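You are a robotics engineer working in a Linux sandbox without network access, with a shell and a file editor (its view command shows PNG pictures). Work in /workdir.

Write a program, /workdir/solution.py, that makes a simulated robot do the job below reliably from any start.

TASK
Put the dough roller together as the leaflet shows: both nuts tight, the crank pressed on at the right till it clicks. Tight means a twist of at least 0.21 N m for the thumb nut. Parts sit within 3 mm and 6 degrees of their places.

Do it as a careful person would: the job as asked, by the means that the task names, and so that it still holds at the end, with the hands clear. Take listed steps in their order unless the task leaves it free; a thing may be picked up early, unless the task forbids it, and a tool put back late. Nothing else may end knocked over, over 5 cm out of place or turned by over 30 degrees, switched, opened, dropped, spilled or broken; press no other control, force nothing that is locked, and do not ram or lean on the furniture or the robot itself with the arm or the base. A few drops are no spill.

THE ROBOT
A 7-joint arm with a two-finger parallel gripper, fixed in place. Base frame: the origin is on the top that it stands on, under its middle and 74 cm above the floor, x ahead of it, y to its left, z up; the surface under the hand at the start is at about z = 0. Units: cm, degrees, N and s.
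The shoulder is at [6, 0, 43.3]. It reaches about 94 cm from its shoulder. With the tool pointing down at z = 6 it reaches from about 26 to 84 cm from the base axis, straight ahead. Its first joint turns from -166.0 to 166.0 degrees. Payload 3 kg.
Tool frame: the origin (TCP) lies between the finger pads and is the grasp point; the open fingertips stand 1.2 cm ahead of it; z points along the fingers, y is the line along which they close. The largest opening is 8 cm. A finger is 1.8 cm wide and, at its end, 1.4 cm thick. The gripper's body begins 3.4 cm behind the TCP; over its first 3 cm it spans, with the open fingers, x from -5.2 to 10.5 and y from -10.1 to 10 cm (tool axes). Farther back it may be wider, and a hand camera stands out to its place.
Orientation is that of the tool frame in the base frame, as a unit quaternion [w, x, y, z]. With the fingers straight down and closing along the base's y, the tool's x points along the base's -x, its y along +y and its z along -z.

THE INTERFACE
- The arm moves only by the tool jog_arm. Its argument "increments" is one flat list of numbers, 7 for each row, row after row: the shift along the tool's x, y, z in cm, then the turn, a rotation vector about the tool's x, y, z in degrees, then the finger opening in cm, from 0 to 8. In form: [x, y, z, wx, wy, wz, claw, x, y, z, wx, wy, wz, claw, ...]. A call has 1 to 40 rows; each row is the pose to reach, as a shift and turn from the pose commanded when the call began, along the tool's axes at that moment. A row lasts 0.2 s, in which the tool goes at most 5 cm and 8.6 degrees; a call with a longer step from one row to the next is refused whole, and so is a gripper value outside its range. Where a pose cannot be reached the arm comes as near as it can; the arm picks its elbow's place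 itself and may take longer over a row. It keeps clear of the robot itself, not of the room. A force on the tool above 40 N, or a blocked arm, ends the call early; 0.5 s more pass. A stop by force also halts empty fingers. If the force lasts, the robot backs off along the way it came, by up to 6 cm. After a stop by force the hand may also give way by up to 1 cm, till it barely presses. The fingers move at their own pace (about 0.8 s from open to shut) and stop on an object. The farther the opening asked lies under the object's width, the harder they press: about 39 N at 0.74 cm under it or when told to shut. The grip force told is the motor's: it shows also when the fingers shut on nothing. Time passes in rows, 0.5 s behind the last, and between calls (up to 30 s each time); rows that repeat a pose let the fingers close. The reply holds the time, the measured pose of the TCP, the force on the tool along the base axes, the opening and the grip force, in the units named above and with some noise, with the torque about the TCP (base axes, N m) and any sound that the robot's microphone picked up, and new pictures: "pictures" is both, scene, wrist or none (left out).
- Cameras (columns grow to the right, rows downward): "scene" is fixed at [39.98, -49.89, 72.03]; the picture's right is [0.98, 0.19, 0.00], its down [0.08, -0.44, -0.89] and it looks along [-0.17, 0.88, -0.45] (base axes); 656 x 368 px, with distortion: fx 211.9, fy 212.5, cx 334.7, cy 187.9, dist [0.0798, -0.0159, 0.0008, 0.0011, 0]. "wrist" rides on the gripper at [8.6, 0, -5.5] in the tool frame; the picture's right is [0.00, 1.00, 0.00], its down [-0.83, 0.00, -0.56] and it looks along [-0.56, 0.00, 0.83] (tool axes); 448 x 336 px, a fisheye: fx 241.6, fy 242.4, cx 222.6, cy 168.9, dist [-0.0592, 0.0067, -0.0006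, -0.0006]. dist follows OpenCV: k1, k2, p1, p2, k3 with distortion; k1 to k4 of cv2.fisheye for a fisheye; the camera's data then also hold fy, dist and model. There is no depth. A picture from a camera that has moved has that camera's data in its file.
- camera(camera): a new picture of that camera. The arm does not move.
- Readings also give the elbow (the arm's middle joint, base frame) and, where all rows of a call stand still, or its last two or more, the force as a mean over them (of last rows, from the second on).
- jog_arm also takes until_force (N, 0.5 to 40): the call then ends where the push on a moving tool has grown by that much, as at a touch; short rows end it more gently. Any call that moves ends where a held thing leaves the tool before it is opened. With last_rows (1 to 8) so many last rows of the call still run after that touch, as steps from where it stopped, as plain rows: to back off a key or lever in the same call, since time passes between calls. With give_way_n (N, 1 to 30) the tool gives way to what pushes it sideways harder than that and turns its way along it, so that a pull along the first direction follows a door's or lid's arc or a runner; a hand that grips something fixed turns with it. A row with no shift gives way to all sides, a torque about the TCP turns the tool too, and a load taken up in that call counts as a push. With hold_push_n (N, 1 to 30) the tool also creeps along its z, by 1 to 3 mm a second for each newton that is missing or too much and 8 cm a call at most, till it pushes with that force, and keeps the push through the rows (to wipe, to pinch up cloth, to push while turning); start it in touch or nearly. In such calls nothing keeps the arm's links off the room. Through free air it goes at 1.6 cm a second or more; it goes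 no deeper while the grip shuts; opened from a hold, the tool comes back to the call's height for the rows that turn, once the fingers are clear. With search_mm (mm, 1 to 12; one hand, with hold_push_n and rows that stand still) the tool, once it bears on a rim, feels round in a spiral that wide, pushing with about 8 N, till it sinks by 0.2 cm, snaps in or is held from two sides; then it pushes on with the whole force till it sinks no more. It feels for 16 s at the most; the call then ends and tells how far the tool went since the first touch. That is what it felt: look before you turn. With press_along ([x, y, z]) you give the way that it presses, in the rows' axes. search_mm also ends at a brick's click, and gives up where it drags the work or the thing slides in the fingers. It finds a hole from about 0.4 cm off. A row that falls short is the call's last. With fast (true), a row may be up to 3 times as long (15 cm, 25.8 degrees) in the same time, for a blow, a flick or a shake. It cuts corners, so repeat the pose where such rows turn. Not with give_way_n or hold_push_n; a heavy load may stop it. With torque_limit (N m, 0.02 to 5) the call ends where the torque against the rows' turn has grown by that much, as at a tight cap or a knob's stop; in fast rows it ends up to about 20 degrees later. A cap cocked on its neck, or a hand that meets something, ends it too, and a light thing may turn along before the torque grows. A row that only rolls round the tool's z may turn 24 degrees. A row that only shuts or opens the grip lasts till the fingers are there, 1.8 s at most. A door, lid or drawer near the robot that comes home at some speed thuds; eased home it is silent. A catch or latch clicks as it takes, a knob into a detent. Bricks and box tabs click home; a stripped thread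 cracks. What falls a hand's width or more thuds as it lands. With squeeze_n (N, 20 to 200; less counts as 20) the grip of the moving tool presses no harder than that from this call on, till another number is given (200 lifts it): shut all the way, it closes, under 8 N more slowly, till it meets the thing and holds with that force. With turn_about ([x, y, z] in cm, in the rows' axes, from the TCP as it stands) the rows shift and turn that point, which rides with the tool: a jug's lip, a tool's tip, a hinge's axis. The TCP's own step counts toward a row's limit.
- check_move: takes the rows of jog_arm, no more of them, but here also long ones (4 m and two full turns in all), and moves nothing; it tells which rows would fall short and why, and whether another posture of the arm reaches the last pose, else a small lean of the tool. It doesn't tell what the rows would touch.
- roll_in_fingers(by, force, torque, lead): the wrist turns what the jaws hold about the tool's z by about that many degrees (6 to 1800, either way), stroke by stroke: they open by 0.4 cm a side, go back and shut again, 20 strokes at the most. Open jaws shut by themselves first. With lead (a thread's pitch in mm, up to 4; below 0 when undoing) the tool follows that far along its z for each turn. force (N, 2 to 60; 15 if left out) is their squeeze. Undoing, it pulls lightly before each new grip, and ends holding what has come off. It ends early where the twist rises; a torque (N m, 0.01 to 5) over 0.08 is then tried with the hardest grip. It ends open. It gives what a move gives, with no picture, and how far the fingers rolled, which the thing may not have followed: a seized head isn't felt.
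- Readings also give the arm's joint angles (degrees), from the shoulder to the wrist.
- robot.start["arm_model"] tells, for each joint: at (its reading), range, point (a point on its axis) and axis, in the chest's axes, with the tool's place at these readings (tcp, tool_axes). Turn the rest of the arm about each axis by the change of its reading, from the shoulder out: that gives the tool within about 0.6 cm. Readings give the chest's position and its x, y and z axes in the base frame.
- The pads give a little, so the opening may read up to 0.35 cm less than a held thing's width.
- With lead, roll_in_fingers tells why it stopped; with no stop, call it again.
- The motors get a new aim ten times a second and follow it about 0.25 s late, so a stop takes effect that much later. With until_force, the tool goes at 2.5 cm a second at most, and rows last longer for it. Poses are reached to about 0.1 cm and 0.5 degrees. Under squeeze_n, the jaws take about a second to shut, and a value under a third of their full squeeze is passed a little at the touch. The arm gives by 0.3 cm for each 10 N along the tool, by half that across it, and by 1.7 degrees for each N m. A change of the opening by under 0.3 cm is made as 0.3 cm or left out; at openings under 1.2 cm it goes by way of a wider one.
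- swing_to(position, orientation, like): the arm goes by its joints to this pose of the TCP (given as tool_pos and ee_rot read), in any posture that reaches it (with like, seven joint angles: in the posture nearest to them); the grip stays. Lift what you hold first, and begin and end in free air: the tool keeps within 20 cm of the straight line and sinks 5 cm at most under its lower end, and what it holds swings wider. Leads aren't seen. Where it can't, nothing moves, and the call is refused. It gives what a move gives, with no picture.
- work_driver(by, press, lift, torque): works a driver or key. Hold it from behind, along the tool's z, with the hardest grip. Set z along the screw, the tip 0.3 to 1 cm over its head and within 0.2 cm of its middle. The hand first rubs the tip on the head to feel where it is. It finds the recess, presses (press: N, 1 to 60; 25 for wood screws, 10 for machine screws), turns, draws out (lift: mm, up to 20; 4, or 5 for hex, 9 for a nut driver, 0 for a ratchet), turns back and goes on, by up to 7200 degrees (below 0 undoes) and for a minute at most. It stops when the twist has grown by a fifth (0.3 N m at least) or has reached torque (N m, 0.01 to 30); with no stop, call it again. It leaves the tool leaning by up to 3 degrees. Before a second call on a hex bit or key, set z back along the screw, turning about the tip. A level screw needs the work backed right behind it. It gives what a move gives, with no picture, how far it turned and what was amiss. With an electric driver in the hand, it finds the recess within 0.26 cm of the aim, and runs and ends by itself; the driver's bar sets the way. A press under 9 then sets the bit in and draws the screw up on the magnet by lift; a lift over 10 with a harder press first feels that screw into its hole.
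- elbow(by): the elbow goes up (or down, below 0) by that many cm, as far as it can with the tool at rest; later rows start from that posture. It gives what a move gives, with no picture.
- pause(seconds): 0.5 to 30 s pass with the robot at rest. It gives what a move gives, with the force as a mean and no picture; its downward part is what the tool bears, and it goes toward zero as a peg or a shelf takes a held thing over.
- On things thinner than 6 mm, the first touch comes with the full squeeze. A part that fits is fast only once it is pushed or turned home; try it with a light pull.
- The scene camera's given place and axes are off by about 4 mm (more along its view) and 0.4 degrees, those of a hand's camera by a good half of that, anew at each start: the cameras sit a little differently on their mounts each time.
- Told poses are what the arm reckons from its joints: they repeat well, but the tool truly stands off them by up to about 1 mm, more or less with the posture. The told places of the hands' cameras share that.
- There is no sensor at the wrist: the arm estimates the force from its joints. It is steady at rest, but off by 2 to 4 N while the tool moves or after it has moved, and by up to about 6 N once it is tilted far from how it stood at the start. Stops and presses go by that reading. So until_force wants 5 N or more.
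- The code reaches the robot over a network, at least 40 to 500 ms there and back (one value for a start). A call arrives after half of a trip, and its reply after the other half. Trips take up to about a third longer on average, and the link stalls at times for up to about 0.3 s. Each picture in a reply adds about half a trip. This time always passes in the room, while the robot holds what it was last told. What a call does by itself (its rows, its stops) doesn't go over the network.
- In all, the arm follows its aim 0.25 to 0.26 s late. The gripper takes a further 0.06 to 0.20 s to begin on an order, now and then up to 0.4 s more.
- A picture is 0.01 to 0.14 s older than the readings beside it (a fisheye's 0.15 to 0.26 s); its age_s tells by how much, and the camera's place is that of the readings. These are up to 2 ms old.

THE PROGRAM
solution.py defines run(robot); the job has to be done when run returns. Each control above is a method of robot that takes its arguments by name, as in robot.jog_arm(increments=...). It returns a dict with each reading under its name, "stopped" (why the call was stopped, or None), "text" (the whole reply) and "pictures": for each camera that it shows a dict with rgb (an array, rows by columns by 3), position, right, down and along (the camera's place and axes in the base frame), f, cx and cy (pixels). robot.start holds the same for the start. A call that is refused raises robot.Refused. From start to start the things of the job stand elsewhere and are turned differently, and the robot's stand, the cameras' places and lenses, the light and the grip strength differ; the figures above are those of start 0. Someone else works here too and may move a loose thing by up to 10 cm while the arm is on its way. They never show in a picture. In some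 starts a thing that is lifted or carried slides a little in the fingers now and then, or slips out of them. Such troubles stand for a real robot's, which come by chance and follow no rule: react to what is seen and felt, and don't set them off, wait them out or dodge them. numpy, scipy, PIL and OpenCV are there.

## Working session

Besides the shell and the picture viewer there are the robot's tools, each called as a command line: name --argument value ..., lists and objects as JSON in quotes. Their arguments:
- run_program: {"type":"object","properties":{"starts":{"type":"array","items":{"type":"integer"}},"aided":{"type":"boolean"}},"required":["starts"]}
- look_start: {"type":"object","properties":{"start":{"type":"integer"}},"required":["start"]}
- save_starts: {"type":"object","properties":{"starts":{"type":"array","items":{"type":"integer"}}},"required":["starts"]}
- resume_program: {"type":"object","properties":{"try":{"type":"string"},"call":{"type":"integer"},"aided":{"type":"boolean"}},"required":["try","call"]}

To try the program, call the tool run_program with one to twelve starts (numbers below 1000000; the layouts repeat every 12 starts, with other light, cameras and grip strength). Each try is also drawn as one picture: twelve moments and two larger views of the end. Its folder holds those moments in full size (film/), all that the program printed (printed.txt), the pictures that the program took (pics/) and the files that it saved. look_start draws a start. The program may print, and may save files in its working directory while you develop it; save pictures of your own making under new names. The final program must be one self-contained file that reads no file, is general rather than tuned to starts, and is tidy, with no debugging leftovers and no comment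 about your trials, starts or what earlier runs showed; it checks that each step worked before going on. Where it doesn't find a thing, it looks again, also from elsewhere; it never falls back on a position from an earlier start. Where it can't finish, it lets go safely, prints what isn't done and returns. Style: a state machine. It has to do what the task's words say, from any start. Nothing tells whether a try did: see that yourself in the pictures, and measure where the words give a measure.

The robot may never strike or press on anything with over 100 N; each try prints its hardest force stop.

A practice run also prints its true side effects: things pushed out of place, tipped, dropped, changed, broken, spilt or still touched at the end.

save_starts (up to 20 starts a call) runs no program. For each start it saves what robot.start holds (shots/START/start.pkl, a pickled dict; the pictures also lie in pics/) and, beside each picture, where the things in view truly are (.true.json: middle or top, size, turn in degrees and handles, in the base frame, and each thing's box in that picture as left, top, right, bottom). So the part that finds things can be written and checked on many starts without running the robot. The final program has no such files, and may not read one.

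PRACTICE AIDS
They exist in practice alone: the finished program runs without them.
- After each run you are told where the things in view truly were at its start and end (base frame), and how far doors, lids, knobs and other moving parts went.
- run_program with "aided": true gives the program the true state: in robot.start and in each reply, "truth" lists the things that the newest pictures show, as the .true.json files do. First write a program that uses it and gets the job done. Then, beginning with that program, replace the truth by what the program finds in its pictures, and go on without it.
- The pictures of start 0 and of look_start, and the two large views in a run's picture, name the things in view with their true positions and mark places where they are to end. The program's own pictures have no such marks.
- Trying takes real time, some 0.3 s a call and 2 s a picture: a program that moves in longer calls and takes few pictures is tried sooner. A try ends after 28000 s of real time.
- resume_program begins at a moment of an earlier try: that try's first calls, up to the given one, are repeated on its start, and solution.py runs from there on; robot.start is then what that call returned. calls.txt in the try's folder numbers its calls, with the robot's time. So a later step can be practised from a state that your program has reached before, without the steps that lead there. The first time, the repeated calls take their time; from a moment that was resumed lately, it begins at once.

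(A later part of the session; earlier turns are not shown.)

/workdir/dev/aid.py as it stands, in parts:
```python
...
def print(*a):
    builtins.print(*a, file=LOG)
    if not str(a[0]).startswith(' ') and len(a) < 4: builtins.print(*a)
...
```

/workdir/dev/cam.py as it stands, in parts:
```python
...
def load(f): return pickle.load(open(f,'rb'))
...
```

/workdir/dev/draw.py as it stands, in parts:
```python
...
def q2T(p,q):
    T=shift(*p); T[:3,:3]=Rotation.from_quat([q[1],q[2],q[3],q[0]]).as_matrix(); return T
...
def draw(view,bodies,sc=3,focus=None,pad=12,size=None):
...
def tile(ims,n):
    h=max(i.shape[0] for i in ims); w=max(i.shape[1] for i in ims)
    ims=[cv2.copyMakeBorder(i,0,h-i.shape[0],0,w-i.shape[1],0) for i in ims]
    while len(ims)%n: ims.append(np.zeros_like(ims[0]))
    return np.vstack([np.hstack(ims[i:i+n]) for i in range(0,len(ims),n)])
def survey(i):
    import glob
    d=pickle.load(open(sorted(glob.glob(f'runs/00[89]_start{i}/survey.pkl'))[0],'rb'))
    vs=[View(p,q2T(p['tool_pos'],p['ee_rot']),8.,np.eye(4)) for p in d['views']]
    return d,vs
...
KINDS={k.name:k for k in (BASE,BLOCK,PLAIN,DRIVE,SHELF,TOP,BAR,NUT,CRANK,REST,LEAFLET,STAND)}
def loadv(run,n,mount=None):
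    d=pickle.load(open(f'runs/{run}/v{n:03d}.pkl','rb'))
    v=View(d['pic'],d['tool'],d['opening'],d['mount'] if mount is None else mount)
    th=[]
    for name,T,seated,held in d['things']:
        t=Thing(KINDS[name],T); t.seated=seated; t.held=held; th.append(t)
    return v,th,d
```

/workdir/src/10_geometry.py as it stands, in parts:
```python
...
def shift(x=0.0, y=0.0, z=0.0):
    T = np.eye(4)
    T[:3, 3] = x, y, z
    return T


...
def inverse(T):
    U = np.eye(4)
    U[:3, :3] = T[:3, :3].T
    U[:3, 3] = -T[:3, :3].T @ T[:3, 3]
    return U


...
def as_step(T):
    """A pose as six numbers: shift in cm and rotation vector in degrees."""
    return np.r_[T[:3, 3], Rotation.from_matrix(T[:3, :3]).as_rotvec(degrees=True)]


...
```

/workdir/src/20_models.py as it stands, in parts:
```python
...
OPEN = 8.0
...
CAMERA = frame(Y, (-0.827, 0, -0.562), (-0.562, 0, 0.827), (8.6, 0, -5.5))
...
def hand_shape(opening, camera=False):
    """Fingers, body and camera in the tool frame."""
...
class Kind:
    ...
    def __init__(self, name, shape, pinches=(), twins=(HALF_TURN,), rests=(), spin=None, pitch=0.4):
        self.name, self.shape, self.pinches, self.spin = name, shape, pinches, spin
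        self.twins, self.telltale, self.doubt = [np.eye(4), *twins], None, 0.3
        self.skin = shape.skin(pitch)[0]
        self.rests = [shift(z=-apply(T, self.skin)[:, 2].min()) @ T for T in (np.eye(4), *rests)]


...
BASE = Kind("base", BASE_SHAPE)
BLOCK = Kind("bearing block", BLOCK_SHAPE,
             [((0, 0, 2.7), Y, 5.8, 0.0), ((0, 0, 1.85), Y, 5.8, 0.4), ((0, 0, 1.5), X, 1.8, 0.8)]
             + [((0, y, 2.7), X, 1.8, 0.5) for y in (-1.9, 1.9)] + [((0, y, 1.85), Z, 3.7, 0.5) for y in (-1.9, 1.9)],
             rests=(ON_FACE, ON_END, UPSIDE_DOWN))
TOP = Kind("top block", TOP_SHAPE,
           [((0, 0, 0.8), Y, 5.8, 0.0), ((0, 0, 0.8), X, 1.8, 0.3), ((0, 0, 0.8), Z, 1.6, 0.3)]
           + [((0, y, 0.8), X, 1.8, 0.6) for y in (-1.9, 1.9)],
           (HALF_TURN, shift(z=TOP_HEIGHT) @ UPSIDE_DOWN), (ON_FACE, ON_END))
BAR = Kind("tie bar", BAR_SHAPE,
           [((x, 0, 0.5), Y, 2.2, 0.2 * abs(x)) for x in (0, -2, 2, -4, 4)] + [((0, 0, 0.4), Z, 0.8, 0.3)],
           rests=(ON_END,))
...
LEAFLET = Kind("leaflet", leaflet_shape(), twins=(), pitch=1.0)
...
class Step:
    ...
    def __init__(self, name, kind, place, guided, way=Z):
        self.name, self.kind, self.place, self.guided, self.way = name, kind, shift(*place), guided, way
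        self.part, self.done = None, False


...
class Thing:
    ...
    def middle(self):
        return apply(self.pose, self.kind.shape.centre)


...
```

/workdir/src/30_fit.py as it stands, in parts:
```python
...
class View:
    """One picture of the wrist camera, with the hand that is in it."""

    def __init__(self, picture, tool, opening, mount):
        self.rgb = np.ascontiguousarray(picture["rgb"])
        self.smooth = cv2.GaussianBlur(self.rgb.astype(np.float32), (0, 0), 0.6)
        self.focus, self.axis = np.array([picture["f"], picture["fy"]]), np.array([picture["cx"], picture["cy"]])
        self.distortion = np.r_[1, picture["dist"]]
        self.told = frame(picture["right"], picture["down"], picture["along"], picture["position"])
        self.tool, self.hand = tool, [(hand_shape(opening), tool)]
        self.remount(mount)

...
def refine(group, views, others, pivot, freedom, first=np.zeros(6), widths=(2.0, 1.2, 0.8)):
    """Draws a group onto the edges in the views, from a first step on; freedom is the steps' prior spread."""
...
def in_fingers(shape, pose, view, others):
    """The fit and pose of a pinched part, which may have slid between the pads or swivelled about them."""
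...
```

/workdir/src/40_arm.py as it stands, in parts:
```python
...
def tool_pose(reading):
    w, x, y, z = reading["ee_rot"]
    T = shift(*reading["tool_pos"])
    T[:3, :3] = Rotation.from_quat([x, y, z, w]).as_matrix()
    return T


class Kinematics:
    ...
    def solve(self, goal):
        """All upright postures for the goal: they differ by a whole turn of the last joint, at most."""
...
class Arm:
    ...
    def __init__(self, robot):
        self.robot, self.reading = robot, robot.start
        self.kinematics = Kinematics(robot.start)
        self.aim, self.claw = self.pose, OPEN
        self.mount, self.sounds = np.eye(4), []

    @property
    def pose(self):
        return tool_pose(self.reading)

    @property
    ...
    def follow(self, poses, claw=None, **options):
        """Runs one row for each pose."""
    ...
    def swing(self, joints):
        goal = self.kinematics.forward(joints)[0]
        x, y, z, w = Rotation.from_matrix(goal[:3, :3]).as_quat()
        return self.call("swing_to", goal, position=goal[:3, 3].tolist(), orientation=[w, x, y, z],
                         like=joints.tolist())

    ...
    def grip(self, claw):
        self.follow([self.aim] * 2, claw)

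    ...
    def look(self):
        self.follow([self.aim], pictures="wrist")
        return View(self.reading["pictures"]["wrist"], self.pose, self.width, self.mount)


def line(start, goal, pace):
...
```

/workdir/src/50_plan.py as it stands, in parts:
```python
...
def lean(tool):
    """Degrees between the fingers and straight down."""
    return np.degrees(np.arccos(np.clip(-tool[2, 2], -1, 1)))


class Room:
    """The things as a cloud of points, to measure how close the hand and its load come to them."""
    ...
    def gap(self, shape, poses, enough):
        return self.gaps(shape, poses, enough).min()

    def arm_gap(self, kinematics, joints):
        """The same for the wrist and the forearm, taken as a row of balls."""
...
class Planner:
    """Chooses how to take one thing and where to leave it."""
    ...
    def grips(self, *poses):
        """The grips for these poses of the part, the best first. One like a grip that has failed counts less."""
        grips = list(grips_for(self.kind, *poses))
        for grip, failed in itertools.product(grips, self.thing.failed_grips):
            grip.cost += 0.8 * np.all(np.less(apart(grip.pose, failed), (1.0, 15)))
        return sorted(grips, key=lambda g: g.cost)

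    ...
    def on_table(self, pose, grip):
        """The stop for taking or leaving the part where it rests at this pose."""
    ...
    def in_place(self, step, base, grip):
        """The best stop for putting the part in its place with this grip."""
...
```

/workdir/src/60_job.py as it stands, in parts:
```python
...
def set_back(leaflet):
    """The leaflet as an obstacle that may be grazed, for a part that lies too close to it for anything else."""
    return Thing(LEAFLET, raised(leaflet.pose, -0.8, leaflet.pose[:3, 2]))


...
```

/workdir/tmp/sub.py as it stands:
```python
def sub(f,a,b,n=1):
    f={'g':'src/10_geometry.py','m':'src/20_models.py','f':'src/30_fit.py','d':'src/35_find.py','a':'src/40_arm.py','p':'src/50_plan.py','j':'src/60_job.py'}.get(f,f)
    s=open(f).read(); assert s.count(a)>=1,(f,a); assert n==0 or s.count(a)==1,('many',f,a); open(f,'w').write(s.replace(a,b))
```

View /workdir/tmp/a.png

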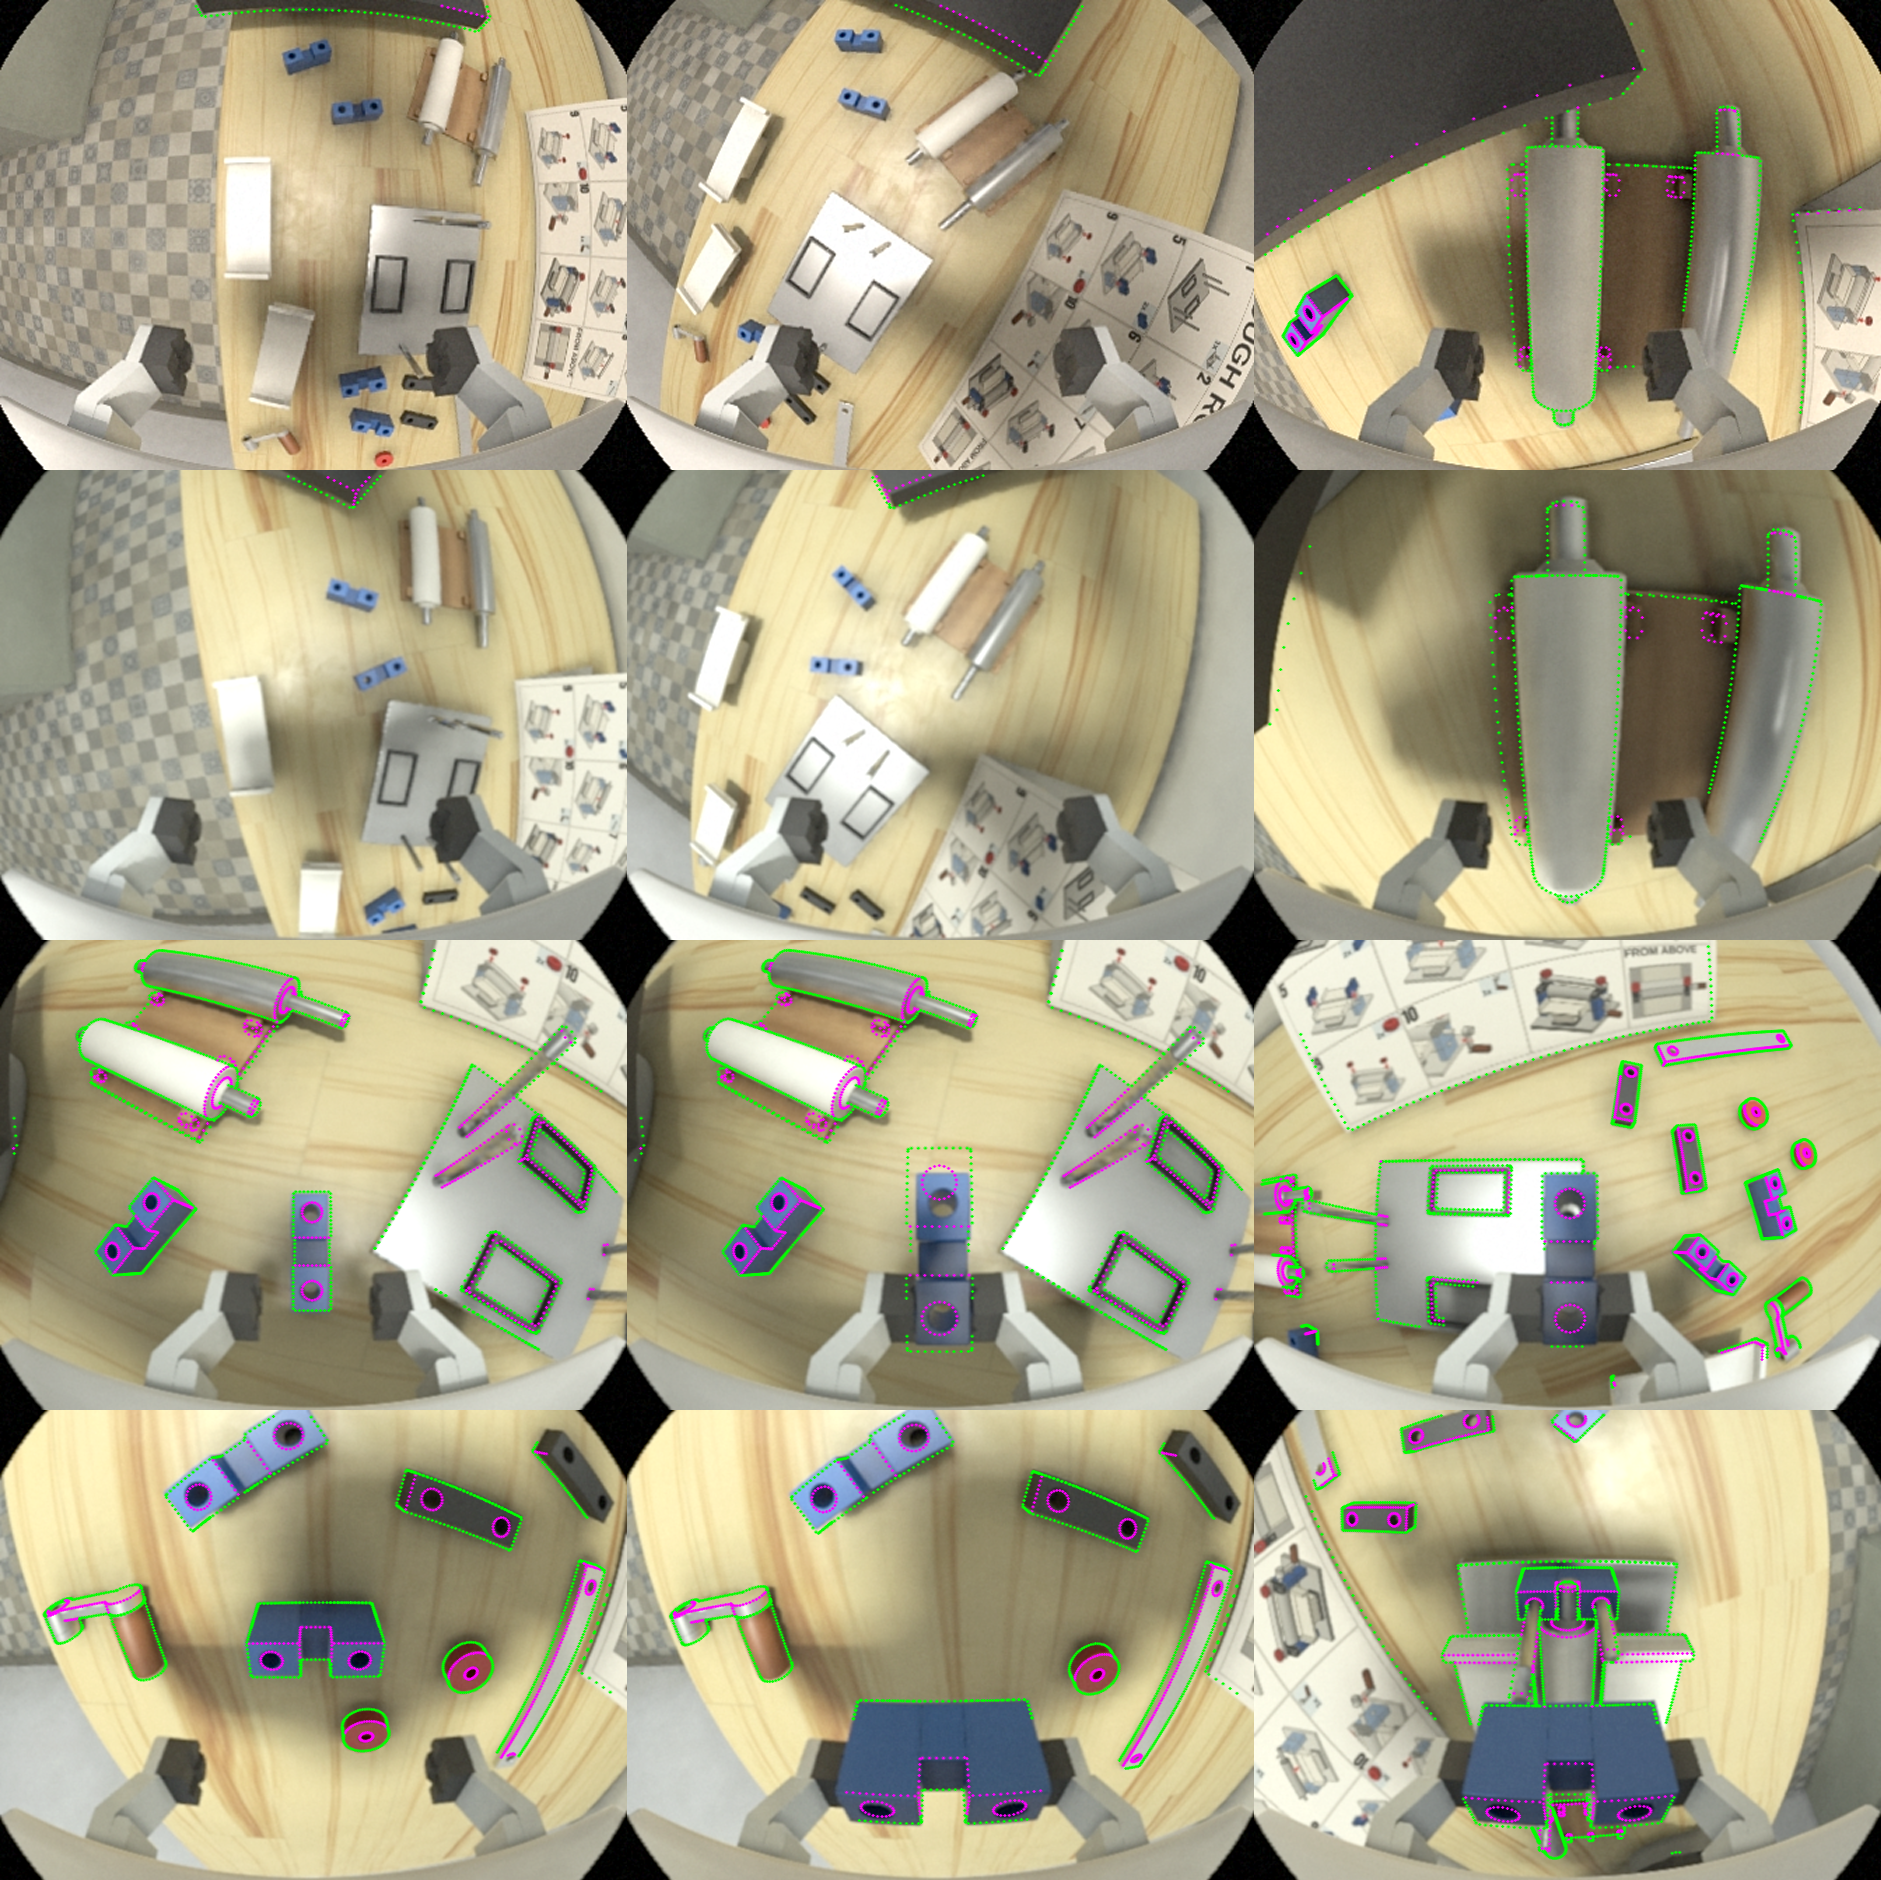

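```bash
cd /workdir && cat > tmp/r2.py <<'E'
import glob,sys,time,json
for f in sorted(glob.glob('src/[1-5]*.py')): exec(open(f).read())
exec(open('dev/draw.py').read())
np.set_printoptions(precision=3,suppress=True,linewidth=170)
ims=[]
for n in (32,33,34,37,38,39):
    v,th,d=loadv('031_start2',n)
    held=[t for t in th if t.held][0]; others=[t.body for t in th if not t.held]
    f,pose=in_fingers(held.kind.shape,held.pose,v,others)
    print(n,as_step(inverse(v.tool@CAMERA)@v.told),'%.2f'%f.support,as_step(inverse(pose)@v.tool)[:3],d['pic'].get('age_s'))
    a=draw(v,[(held.kind.shape,pose)],4)[750:1300,500:1300]
    ims.append(a)
cv2.imwrite('tmp/a.png',tile(ims,2))
E
python tmp/r2.py
```

```text
32 [-0.037  0.067  0.11   0.008  0.049  0.023] 0.93 [-0.035  0.003  2.599] 0.239
33 [ 0.039 -0.075  0.023  0.007 -0.057  0.054] 0.87 [-0.208  0.062  2.604] 0.209
34 [ 0.003 -0.064  0.017 -0.072 -0.033  0.032] 0.88 [-0.199  0.032  2.579] 0.228
37 [-0.083  0.052  0.092 -0.036  0.026  0.01 ] 0.89 [ 0.02  -0.051  2.616] 0.21
38 [-0.01  -0.056  0.004 -0.043 -0.057 -0.019] 0.88 [-0.137  0.007  2.597] 0.22
39 [-0.002 -0.106  0.006 -0.044 -0.069 -0.031] 0.87 [-0.184  0.016  2.622] 0.237
```

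View /workdir/tmp/a.png

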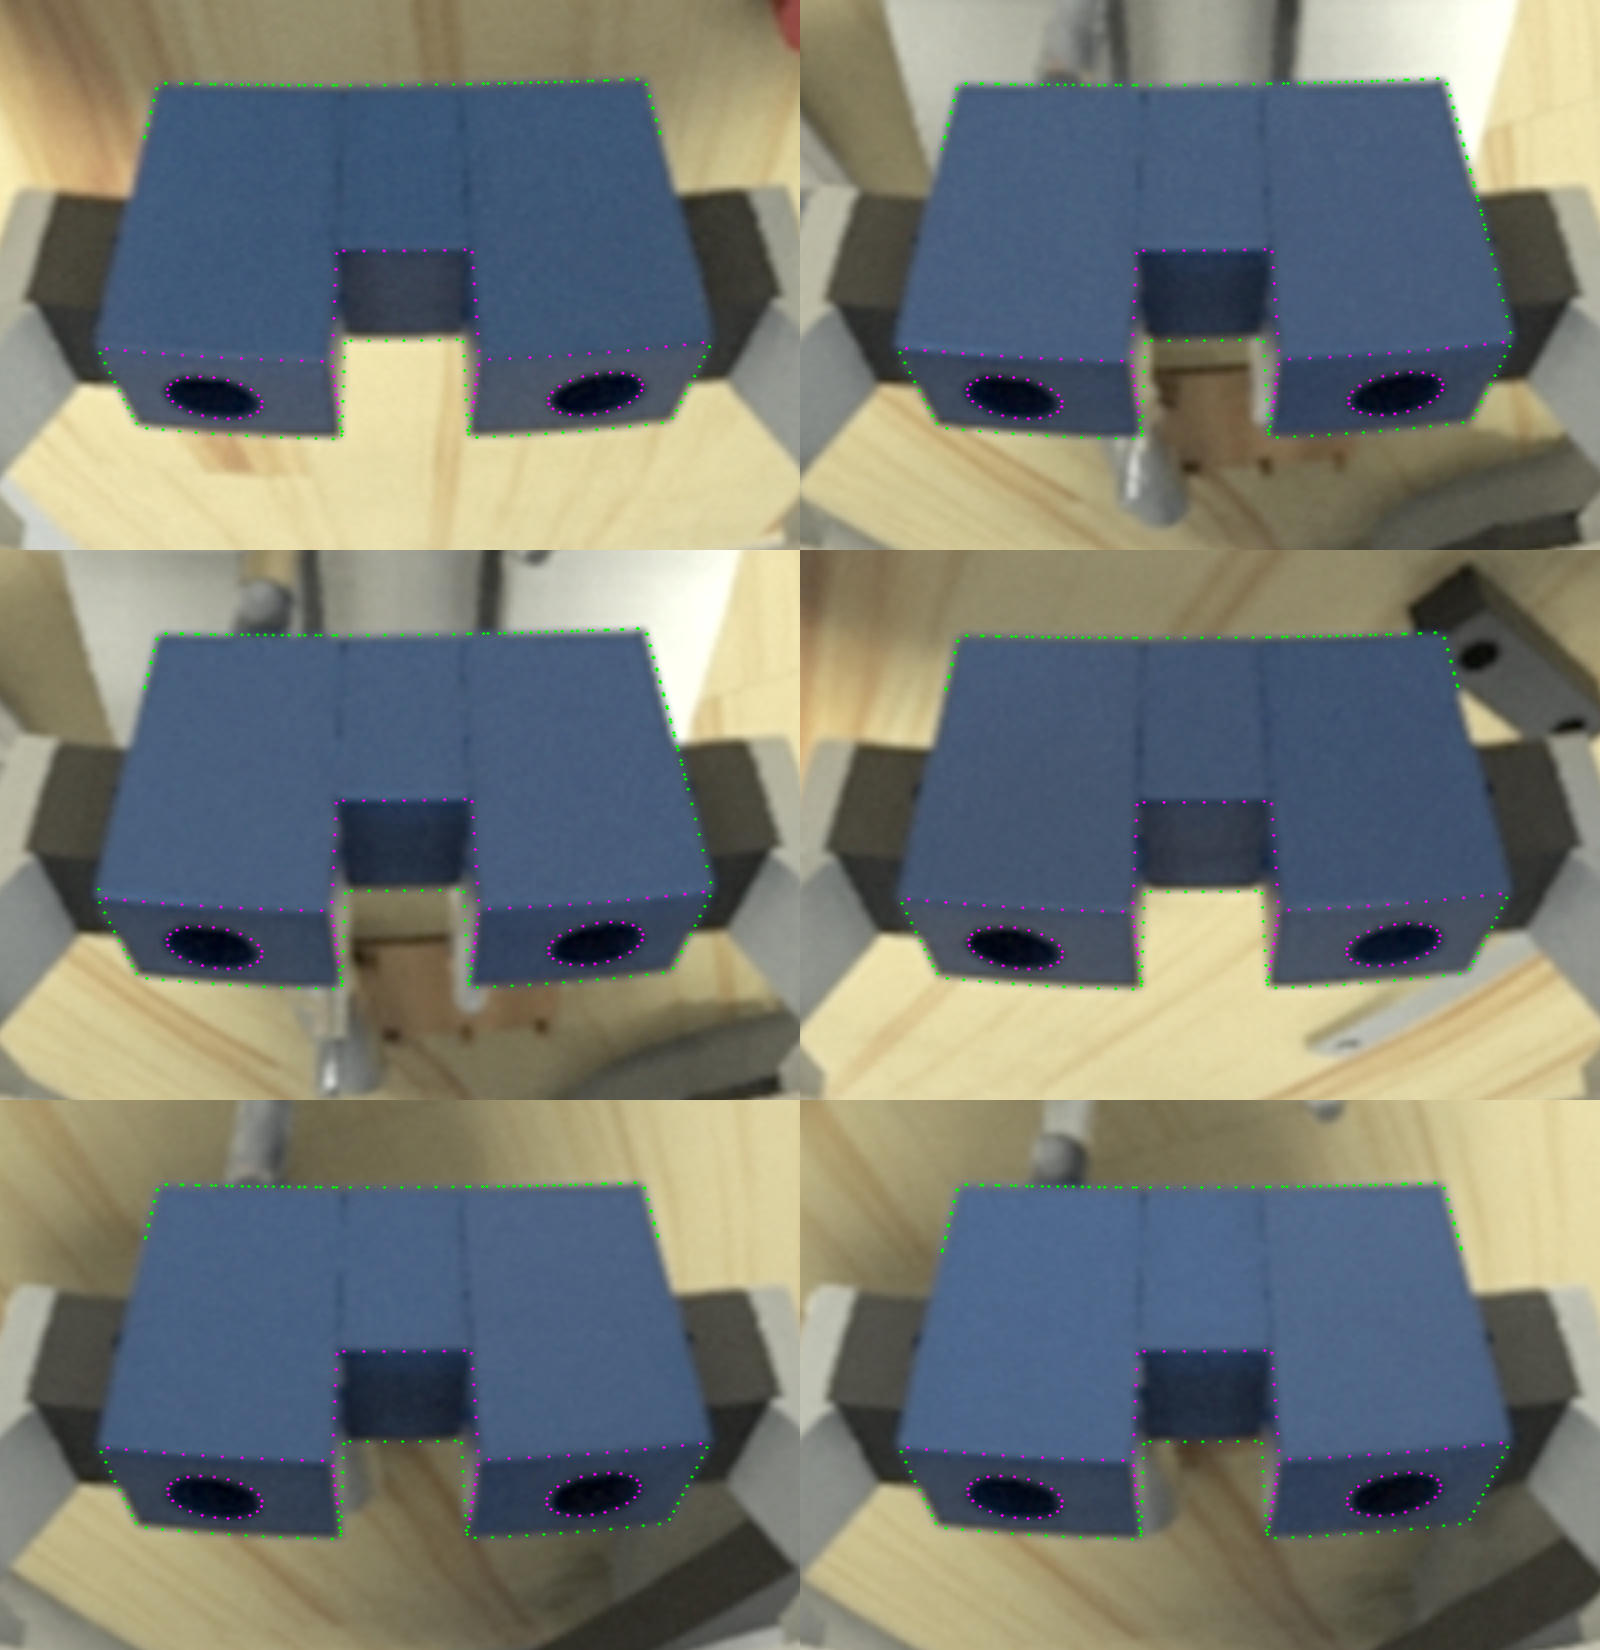

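```bash
cd /workdir && cat > tmp/r3.py <<'E'
import glob,sys,time,json
for f in sorted(glob.glob('src/[1-5]*.py')): exec(open(f).read())
exec(open('dev/draw.py').read())
np.set_printoptions(precision=2,suppress=True,linewidth=170)
run=sys.argv[1]
ns=sorted(int(f[-7:-4]) for f in glob.glob(f'runs/{run}/v*.pkl'))[5:int(sys.argv[2])]
v,th,d=loadv(run,ns[-1]); mount=d['mount']
B0=[t for t in loadv(run,11)[1] if t.kind is BASE][0].pose
A=[];C=[]
for n in ns:
    v,th,d=loadv(run,n,mount)
    base=[t for t in th if t.kind is BASE][0]
    mv=B0@inverse(base.pose)
    for t in th:
        if t.seated or t is base: t.pose=mv@t.pose
    firm=[t for t in th if (t.seated or t is base) and t.kind in (BASE,BLOCK,TOP)]
    rel=(v.told[:3,3]-(v.tool@CAMERA)[:3,3])
    f=refine([t.body for t in firm],[v],[t.body for t in th if t not in firm],shift(*B0[:3,3])@shift(z=3),[.3,.3,.3,.02,.02,.1])
    if f.seen*f.support>100:
        print(n,v.tool[:3,3].round(),'told-tool',rel,'base',f.step[:3],'by tool',f.step[:3]-rel,'%.2f %.0f'%(f.support,f.seen)); A.append(f.step[:3]); C.append(f.step[:3]-rel)
print(np.std(A,0),np.std(C,0))
E
python tmp/r3.py 031_start2 56; python tmp/r3.py 030_start0 25 | tail -12
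```

```text
6 [ 42. -35.  28.] told-tool [ 0.05 -0.09 -0.05] base [ 0.03 -0.01 -0.03] by tool [-0.02  0.09  0.02] 0.74 540
7 [ 42. -43.  22.] told-tool [ 0.08 -0.07 -0.04] base [-0.04  0.    0.09] by tool [-0.12  0.08  0.13] 0.82 591
8 [ 43. -40.  22.] told-tool [ 0.02 -0.12 -0.05] base [0.02 0.05 0.01] by tool [-0.    0.18  0.05] 0.82 629
9 [ 46. -41.  22.] told-tool [ 0.01 -0.09 -0.05] base [0.04 0.01 0.1 ] by tool [0.03 0.1  0.14] 0.78 555
10 [ 44. -37.  20.] told-tool [ 0.05 -0.07 -0.06] base [ 0.04  0.02 -0.05] by tool [-0.02  0.08  0.01] 0.84 568
11 [ 27. -29.  10.] told-tool [ 0.04 -0.09 -0.07] base [-0.07  0.01  0.19] by tool [-0.12  0.1   0.26] 0.84 491
12 [ 27. -29.  10.] told-tool [ 0.04 -0.09 -0.05] base [-0.05  0.01  0.17] by tool [-0.09  0.11  0.22] 0.84 521
13 [ 43. -43.  18.] told-tool [ 0.02 -0.07 -0.06] base [-0.17  0.04 -0.01] by tool [-0.19  0.11  0.05] 0.83 424
14 [ 43. -43.  18.] told-tool [ 0.05 -0.07 -0.06] base [-0.16  0.02 -0.  ] by tool [-0.21  0.09  0.06] 0.80 462
17 [ 38. -28.  17.] told-tool [ 0.06 -0.09 -0.07] base [0.05 0.02 0.12] by tool [-0.02  0.1   0.19] 0.73 250
18 [ 38. -28.  17.] told-tool [ 0.04 -0.12 -0.05] base [ 0.04 -0.03  0.07] by tool [-0.    0.08  0.12] 0.77 319
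21 [ 41. -35.   7.] told-tool [ 0.06 -0.05 -0.04] base [-0.03  0.11  0.23] by tool [-0.09  0.16  0.27] 0.76 484
22 [ 41. -35.   7.] told-tool [ 0.02 -0.06 -0.04] base [-0.03  0.1   0.24] by tool [-0.05  0.16  0.29] 0.77 568
25 [ 43. -27.  10.] told-tool [ 0.05 -0.09 -0.05] base [0.01 0.07 0.23] by tool [-0.04  0.16  0.28] 0.68 544
26 [ 43. -27.   9.] told-tool [ 0.05 -0.08 -0.05] base [0.01 0.07 0.24] by tool [-0.04  0.15  0.28] 0.64 516
29 [ 35. -31.  10.] told-tool [ 0.07 -0.07 -0.06] base [0.03 0.08 0.21] by tool [-0.04  0.15  0.27] 0.73 410
30 [ 35. -31.   9.] told-tool [ 0.06 -0.07 -0.05] base [0.05 0.09 0.23] by tool [-0.01  0.16  0.27] 0.71 414
33 [ 45. -42.  17.] told-tool [-0.01 -0.06 -0.06] base [ 0.01 -0.02  0.24] by tool [0.02 0.04 0.3 ] 0.67 334
34 [ 45. -42.  16.] told-tool [ 0.02 -0.04 -0.05] base [-0.01  0.05  0.22] by tool [-0.03  0.09  0.27] 0.60 344
35 [ 45. -42.  17.] told-tool [ 0.01 -0.07 -0.05] base [ 0.03 -0.03  0.25] by tool [0.02 0.04 0.29] 0.65 342
36 [ 48. -54.  10.] told-tool [ 0.06 -0.09 -0.06] base [0.   0.24 0.01] by tool [-0.05  0.33  0.07] 0.68 250
37 [ 48. -54.  10.] told-tool [ 0.07 -0.11 -0.05] base [0.   0.23 0.  ] by tool [-0.06  0.34  0.05] 0.68 250
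38 [ 38. -28.  17.] told-tool [ 0.03 -0.04 -0.03] base [ 0.03 -0.01  0.14] by tool [-0.    0.03  0.17] 0.60 217
39 [ 38. -27.  16.] told-tool [ 0.04 -0.08 -0.06] base [-0.    0.05  0.16] by tool [-0.04  0.12  0.23] 0.50 218
43 [ 42. -35.  11.] told-tool [ 0.08 -0.09 -0.1 ] base [0.02 0.1  0.1 ] by tool [-0.06  0.19  0.19] 0.56 212
44 [ 41. -35.  11.] told-tool [ 0.07 -0.13 -0.05] base [0.04 0.06 0.1 ] by tool [-0.03  0.2   0.15] 0.66 246
45 [ 56. -49.   8.] told-tool [ 0.03 -0.07 -0.04] base [ 0.04 -0.08  0.15] by tool [ 0.01 -0.01  0.19] 0.69 217
47 [ 45. -42.  16.] told-tool [ 0.07 -0.11 -0.06] base [ 0.12 -0.07  0.04] by tool [0.05 0.04 0.09] 0.66 249
49 [ 60. -41.   9.] told-tool [ 0.03 -0.1  -0.05] base [-0.11 -0.04  0.08] by tool [-0.14  0.06  0.14] 0.72 360
50 [ 60. -41.   9.] told-tool [ 0.07 -0.08 -0.05] base [-0.09 -0.03  0.09] by tool [-0.16  0.04  0.14] 0.72 359
51 [ 38. -27.  16.] told-tool [ 0.07 -0.11 -0.08] base [0.08 0.06 0.09] by tool [0.01 0.17 0.17] 0.68 304
52 [ 38. -27.  16.] told-tool [ 0.05 -0.1  -0.07] base [0.05 0.06 0.11] by tool [-0.    0.17  0.18] 0.66 276
53 [ 25. -36.  32.] told-tool [ 0.03 -0.1  -0.05] base [-0.06  0.03  0.15] by tool [-0.08  0.13  0.21] 0.74 355
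54 [ 39. -50.  30.] told-tool [ 0.05 -0.11 -0.05] base [-0.    0.03 -0.03] by tool [-0.05  0.14  0.02] 0.67 291
55 [ 55. -32.  30.] told-tool [ 0.05 -0.07 -0.08] base [ 0.01 -0.04 -0.04] by tool [-0.05  0.04  0.04] 0.67 294
56 [ 40. -19.  32.] told-tool [ 0.03 -0.09 -0.06] base [ 0.08 -0.03 -0.09] by tool [ 0.05  0.06 -0.03] 0.70 206
[0.06 0.07 0.1 ] [0.06 0.07 0.1 ]
13 [56. 13. 17.] told-tool [-0.07 -0.07 -0.06] base [-0.01 -0.04  0.04] by tool [0.06 0.03 0.09] 0.88 405
14 [56. 13. 17.] told-tool [-0.07 -0.07 -0.07] base [-0.01 -0.05  0.03] by tool [0.06 0.02 0.1 ] 0.81 500
15 [61.  8. 10.] told-tool [-0.09 -0.09 -0.07] base [0.05 0.05 0.09] by tool [0.14 0.14 0.16] 0.80 825
16 [61.  8. 10.] told-tool [-0.11 -0.1  -0.06] base [0.03 0.05 0.09] by tool [0.15 0.15 0.15] 0.83 824
17 [40. 15. 17.] told-tool [-0.07 -0.11 -0.07] base [0.1  0.02 0.06] by tool [0.17 0.12 0.13] 0.89 220
18 [40. 15. 17.] told-tool [-0.09 -0.07 -0.05] base [0.09 0.03 0.08] by tool [0.18 0.1  0.13] 0.88 304
21 [44.  1. 32.] told-tool [-0.07 -0.06 -0.05] base [0.04 0.05 0.01] by tool [0.11 0.11 0.05] 0.83 281
22 [64.  5. 30.] told-tool [-0.07 -0.11 -0.07] base [-0.07  0.02 -0.07] by tool [-0.    0.13 -0.01] 0.87 436
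23 [57. 29. 30.] told-tool [-0.08 -0.09 -0.05] base [-0.01 -0.07 -0.13] by tool [ 0.07  0.02 -0.08] 0.86 451
24 [38. 23. 32.] told-tool [-0.07 -0.1  -0.07] base [0.08 0.02 0.  ] by tool [0.15 0.12 0.07] 0.89 194
25 [49. 15.  7.] told-tool [-0.13 -0.06 -0.07] base [0.  0.  0.1] by tool [0.13 0.07 0.17] 0.73 528
[0.05 0.04 0.06] [0.05 0.05 0.07]
```

```bash
cd /workdir && python - <<'E'
exec(open('tmp/sub.py').read())
sub('a','''        self.aim, self.claw = self.pose, OPEN
        self.mount, self.sounds = np.eye(4), []

    @property
    def pose(self):
        return tool_pose(self.reading)
''','''        self.mount, self.sounds, self.offsets = np.eye(4), [], []
        self.agree()
        self.aim, self.claw = self.pose, OPEN

    def agree(self):
        """The told places of the tool and of its camera disagree by a steady shift; poses follow the camera's."""
        self.offsets.append(self.reading["pictures"]["wrist"]["position"] - (tool_pose(self.reading) @ CAMERA)[:3, 3])
        self.offset = np.mean(self.offsets, 0)

    @property
    def pose(self):
        return shift(*self.offset) @ tool_pose(self.reading)
''')
sub('a','''position=goal[:3, 3].tolist(), orientation=[w, x, y, z],
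                         like''','''position=(goal[:3, 3] - self.offset).tolist(),
                         orientation=[w, x, y, z], like''')
sub('a','''        self.follow([self.aim], pictures="wrist")
        return View(self.reading["pictures"]["wrist"], self.pose, self.width, self.mount)
''','''        self.follow([self.aim], pictures="wrist")
        self.agree()
        return View(self.reading["pictures"]["wrist"], self.width, self.mount)
''')
sub('f','''    def __init__(self, picture, tool, opening, mount):''','''    def __init__(self, picture, opening, mount):''')
sub('f','''        self.tool, self.hand = tool, [(hand_shape(opening), tool)]
''','''        self.tool = self.told @ inverse(CAMERA)
        self.hand = [(hand_shape(opening), self.tool)]
''')
sub('dev/draw.py',"View(p,q2T(p['tool_pos'],p['ee_rot']),8.,np.eye(4))","View(p,8.,np.eye(4))")
sub('dev/draw.py',"View(d['pic'],d['tool'],d['opening']","View(d['pic'],d['opening']")
E
cat > tmp/r4.py <<'E'
import glob,sys,time,json
for f in sorted(glob.glob('src/[1-5]*.py')): exec(open(f).read())
exec(open('dev/draw.py').read())
np.set_printoptions(precision=2,suppress=True,linewidth=170)
for i in range(12):
    d,vs=survey(i)
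    print(i,[as_step(shift(*(-np.array(p['tool_pos'])))@v.tool)[:3] for p,v in zip(d['views'],vs)][:2],np.mean([as_step(inverse(q2T(p['tool_pos'],p['ee_rot']))@v.tool)[3:] for p,v in zip(d['views'],vs)],0), vs[0].focus, type(d['start']['pictures']['wrist']['position']))
E
python tmp/r4.py
cat > dev/snap.py <<'E'
import glob,sys,time,json,os
src=''.join(open(f).read() for f in sorted(glob.glob('src/[1-6]*.py')))
exec(compile(src,'<sol>','exec'))
exec(open('dev/draw.py').read())
np.set_printoptions(precision=2,suppress=True,linewidth=170)
def note(*a): print('   ', *a)
def log(what, name, fit, match=None): print('   ', what, name, 'sup %.2f seen %.0f' % (fit.support, fit.seen), fit.step, '' if match is None else 'match %.2f' % match)
def log_plan(st, p):
    t = p.thing
    print(st.name, 'fin' if p.final else 'STG', 'r%.0f' % np.hypot(*t.middle[:2]), 'w', p.grip.width, p.grip.pose[:3, 3], 'lean %.0f cam%+d' % (lean(t.pose @ p.grip.pose), np.sign((t.pose @ p.grip.pose)[2, 0].round(2))), 'short', p.leave.short,'aside',p.take.aside,'out',p.take.out, 'cost %.1f %.1f %.1f' % (p.grip.cost, p.take.cost, p.leave.cost))
class U(pickle.Unpickler):
    def persistent_load(self, n): return None if n == 'robot' else globals()[n[6:]] if n.startswith('class ') else KINDS[n]
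def snap(run,n):
    job=U(open(glob.glob(f'runs/{run}/s_*_{n:03d}-*.pkl')[0],'rb')).load()
    if not hasattr(job.arm,'offset'): job.arm.offset=np.zeros(3)
    return job
E
cat > tmp/s.py <<'E'
exec(open('dev/snap.py').read())
def explain(job,t,things,n=12):
    P=Planner(job.kinematics,things,t); K=job.kinematics; k=0
    for g in P.grips(t.pose):
        tool=t.pose@g.pose; q=K.solve(tool)
        if q is None: continue
        a=P.on_table(t.pose,g); b=P.in_place(job.step,job.base.pose,g)
        near=[(o.kind.name[:6],a_,round(Room([o]).gap(hand_shape(8.,True),[tool@shift(y=a_)],2),2)) for o in things if o is not t for a_ in (-2.55,2.55) if Room([o]).gap(hand_shape(8.,True),[tool@shift(y=a_)],2)<0.5]
        print(g.pose[:3,3],'c%.1f lean %.0f'%(g.cost,lean(tool)),tool[:3,0],a and round(a.cost,1),b and round(b.cost,1),'arm %.1f'%P.room.arm_gap(K,q),near); k+=1
        if k>=n: break
job=snap('031_start2',97)
explain(job,[t for t in job.things if t.kind is BAR][0],[set_back(t) if t.kind is LEAFLET else t for t in job.things])
job=snap('031_start0',13)
explain(job,job.thing,job.things,22)
E
python tmp/s.py | cut -c1-220
```

```text
0 [array([-0.05, -0.1 , -0.07]), array([-0.05, -0.09, -0.07])] [ 0.05 -0.11 -0.07] [241.6 242.4] <class 'numpy.ndarray'>
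1 [array([ 0.12, -0.09, -0.06]), array([ 0.11, -0.07, -0.06])] [-0.04  0.03 -0.01] [241.6 242.4] <class 'numpy.ndarray'>
2 [array([ 0.06, -0.08, -0.  ]), array([ 0.07, -0.11, -0.06])] [-0.01 -0.04 -0.03] [241.6 242.4] <class 'numpy.ndarray'>
3 [array([-0.09,  0.08, -0.09]), array([-0.06,  0.04, -0.08])] [-0.01 -0.02  0.07] [241.6 242.4] <class 'numpy.ndarray'>
4 [array([-0.1 ,  0.04, -0.06]), array([-0.03, -0.  , -0.06])] [-0.04 -0.06  0.03] [241.6 242.4] <class 'numpy.ndarray'>
5 [array([ 0.1 ,  0.1 , -0.08]), array([ 0.12,  0.11, -0.03])] [-0.03 -0.   -0.1 ] [241.6 242.4] <class 'numpy.ndarray'>
6 [array([ 0.09, -0.11, -0.07]), array([ 0.12, -0.07, -0.08])] [ 0.04  0.02 -0.04] [241.6 242.4] <class 'numpy.ndarray'>
7 [array([ 0.07, -0.02, -0.05]), array([ 0.14, -0.03, -0.06])] [ 0.05  0.02 -0.08] [241.6 242.4] <class 'numpy.ndarray'>
8 [array([-0.09, -0.12, -0.03]), array([-0.07, -0.1 , -0.04])] [ 0.13 -0.16  0.02] [241.6 242.4] <class 'numpy.ndarray'>
9 [array([ 0.14, -0.03, -0.04]), array([ 0.16, -0.01, -0.02])] [ 0.03  0.04 -0.07] [241.6 242.4] <class 'numpy.ndarray'>
10 [array([-0.03,  0.08, -0.06]), array([-0.02,  0.09, -0.04])] [0.03 0.02 0.05] [241.6 242.4] <class 'numpy.ndarray'>
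11 [array([ 0.02, -0.11, -0.04]), array([ 0.03, -0.07, -0.05])] [ 0.03 -0.04  0.03] [241.6 242.4] <class 'numpy.ndarray'>
[ 0.   -0.    1.69] c1.0 lean 22 [ 0.6  -0.7   0.37] None 0.1 arm 1.8 [('leafle', -2.55, np.float64(-1.78)), ('leafle', 2.55, np.float64(0.14)), ('thumb ', 2.55, np.float64(-0.19))]
[ 2.  -0.   1.6] c1.2 lean 12 [ 0.64 -0.74  0.21] None 0.1 arm 1.8 [('leafle', -2.55, np.float64(-1.78)), ('leafle', 2.55, np.float64(0.27)), ('thumb ', 2.55, np.float64(-0.69))]
[ 0.   -0.    1.74] c1.2 lean 32 [ 0.55 -0.64  0.53] None 0.1 arm 1.8 [('leafle', -2.55, np.float64(-2.0)), ('leafle', 2.55, np.float64(0.09)), ('thumb ', 2.55, np.float64(-0.21))]
[ 2.  -0.   1.6] c1.3 lean 12 [-0.64  0.74 -0.21] None 0.1 arm 1.8 [('leafle', -2.55, np.float64(0.27)), ('leafle', 2.55, np.float64(-1.78)), ('thumb ', -2.55, np.float64(-0.69))]
[ 0.   -0.    1.73] c1.3 lean 43 [ 0.48 -0.56  0.68] None 1.3 arm 0.1 [('leafle', -2.55, np.float64(-2.45)), ('leafle', 2.55, np.float64(-0.45)), ('thumb ', 2.55, np.float64(-0.27))]
[ 2.   -0.    1.69] c1.4 lean 22 [ 0.6  -0.7   0.37] None 0.1 arm 1.8 [('leafle', -2.55, np.float64(-1.82)), ('leafle', 2.55, np.float64(0.05)), ('thumb ', 2.55, np.float64(-0.69))]
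[ 0.   -0.    1.72] c1.4 lean 47 [ 0.44 -0.52  0.73] None 1.8 arm -1.3 [('leafle', -2.55, np.float64(-2.5)), ('leafle', 2.55, np.float64(-0.5)), ('thumb ', 2.55, np.float64(-0.27))]
[ 4.  -0.   1.6] c1.6 lean 12 [-0.64  0.74 -0.21] None 0.1 arm 1.8 [('leafle', -2.55, np.float64(0.26)), ('leafle', 2.55, np.float64(-1.87)), ('thumb ', -2.55, np.float64(-0.25))]
[ 4.  -0.   1.6] c1.6 lean 12 [ 0.64 -0.74  0.21] None 0.1 arm 1.8 [('leafle', -2.55, np.float64(-1.87)), ('leafle', 2.55, np.float64(0.26)), ('thumb ', 2.55, np.float64(-0.25))]
[ 2.   -0.    1.74] c1.6 lean 32 [ 0.55 -0.64  0.53] None 0.3 arm 1.8 [('leafle', -2.55, np.float64(-2.01)), ('leafle', 2.55, np.float64(0.01)), ('thumb ', 2.55, np.float64(-0.69))]
[ 2.   -0.    1.73] c1.7 lean 43 [ 0.48 -0.56  0.68] None 1.6 arm -0.8 [('leafle', -2.55, np.float64(-2.51)), ('leafle', 2.55, np.float64(-0.45)), ('thumb ', 2.55, np.float64(-0.69))]
[-2.   -0.    1.73] c1.7 lean 43 [ 0.48 -0.56  0.68] None 0.1 arm 0.8 [('leafle', -2.55, np.float64(-2.37)), ('leafle', 2.55, np.float64(-0.41))]
[0.  0.  2.7] c0.0 lean 0 [0.98 0.2  0.  ] None None arm 1.8 [('base', -2.55, np.float64(-0.15)), ('dough ', 2.55, np.float64(-0.05))]
[0.  0.  2.7] c0.0 lean 0 [-0.98 -0.2  -0.  ] None None arm 1.8 [('base', 2.55, np.float64(-0.15)), ('dough ', -2.55, np.float64(-0.05))]
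[0.  0.  2.7] c0.2 lean 12 [ 0.96  0.2  -0.21] 2.8 None arm 1.8 [('dough ', 2.55, np.float64(0.06))]
[0.  0.  2.7] c0.2 lean 12 [-0.96 -0.2   0.21] 2.8 None arm 1.8 [('dough ', -2.55, np.float64(0.06))]
[0.  0.  2.7] c0.2 lean 12 [0.96 0.2  0.21] None None arm 1.8 [('base', -2.55, np.float64(-2.32)), ('base', 2.55, np.float64(-0.79)), ('bearin', -2.55, np.float64(0.45)), ('dough ', 2.55, np.float64(-0.21))]
[0.  0.  2.7] c0.2 lean 12 [-0.96 -0.2  -0.21] None None arm 1.8 [('base', -2.55, np.float64(-0.79)), ('base', 2.55, np.float64(-2.32)), ('bearin', 2.55, np.float64(0.45)), ('dough ', -2.55, np.float64(-0.21))]
[0.  0.  2.7] c0.4 lean 22 [ 0.91  0.19 -0.37] 0.7 None arm 1.8 [('dough ', 2.55, np.float64(0.22))]
[0.  0.  2.7] c0.4 lean 22 [-0.91 -0.19  0.37] 0.7 None arm 1.8 [('dough ', -2.55, np.float64(0.22))]
[0.  0.  2.7] c0.4 lean 22 [0.91 0.19 0.37] None None arm 1.8 [('base', -2.55, np.float64(-2.69)), ('base', 2.55, np.float64(-2.11)), ('bearin', -2.55, np.float64(-0.01)), ('bearin', 2.55, np.float64(0.14)), ('dough ', 2
[0.  0.  2.7] c0.4 lean 22 [-0.91 -0.19 -0.37] None None arm 1.8 [('base', -2.55, np.float64(-2.11)), ('base', 2.55, np.float64(-2.69)), ('bearin', -2.55, np.float64(0.14)), ('bearin', 2.55, np.float64(-0.01)), ('dough '
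[0.   0.   1.85] c0.4 lean 0 [0.98 0.2  0.  ] None None arm 1.8 [('base', -2.55, np.float64(-0.15)), ('bearin', -2.55, np.float64(0.34)), ('dough ', 2.55, np.float64(-0.65))]
[0.   0.   1.85] c0.4 lean 0 [-0.98 -0.2  -0.  ] None None arm 1.8 [('base', 2.55, np.float64(-0.15)), ('bearin', 2.55, np.float64(0.34)), ('dough ', -2.55, np.float64(-0.65))]
[ 0.  -1.9  2.7] c0.5 lean 0 [ 0.2  -0.98  0.  ] 0.0 3.8 arm 1.8 [('dough ', 2.55, np.float64(0.3))]
[ 0.  -1.9  2.7] c0.5 lean 0 [-0.2   0.98 -0.  ] 0.1 4.6 arm 1.8 [('base', -2.55, np.float64(-0.54)), ('dough ', -2.55, np.float64(0.3))]
[0.  1.9 2.7] c0.5 lean 0 [ 0.2  -0.98  0.  ] 1.2 4.6 arm 1.8 [('base', -2.55, np.float64(0.43)), ('base', 2.55, np.float64(-0.84))]
[0.  1.9 2.7] c0.5 lean 0 [-0.2   0.98 -0.  ] 1.2 3.8 arm 1.8 [('base', -2.55, np.float64(-0.91)), ('base', 2.55, np.float64(0.43))]
[0.  0.  2.7] c0.5 lean 32 [ 0.83  0.17 -0.53] 0.4 4.7 arm 1.8 [('dough ', 2.55, np.float64(0.37))]
[0.  0.  2.7] c0.5 lean 32 [-0.83 -0.17  0.53] 0.4 4.7 arm 1.8 [('dough ', -2.55, np.float64(0.37))]
[0.   0.   1.85] c0.6 lean 12 [ 0.96  0.2  -0.21] None None arm 1.8 [('dough ', 2.55, np.float64(-0.53))]
[0.   0.   1.85] c0.6 lean 12 [-0.96 -0.2   0.21] None None arm 1.8 [('dough ', -2.55, np.float64(-0.53))]
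[0.   0.   1.85] c0.6 lean 12 [0.96 0.2  0.21] None None arm 1.8 [('base', -2.55, np.float64(-2.49)), ('base', 2.55, np.float64(-0.96)), ('bearin', -2.55, np.float64(-0.14)), ('bearin', 2.55, np.float64(-0.12)), ('dough 
[0.   0.   1.85] c0.6 lean 12 [-0.96 -0.2  -0.21] None None arm 1.8 [('base', -2.55, np.float64(-0.96)), ('base', 2.55, np.float64(-2.49)), ('bearin', -2.55, np.float64(-0.12)), ('bearin', 2.55, np.float64(-0.14)), ('dou
```

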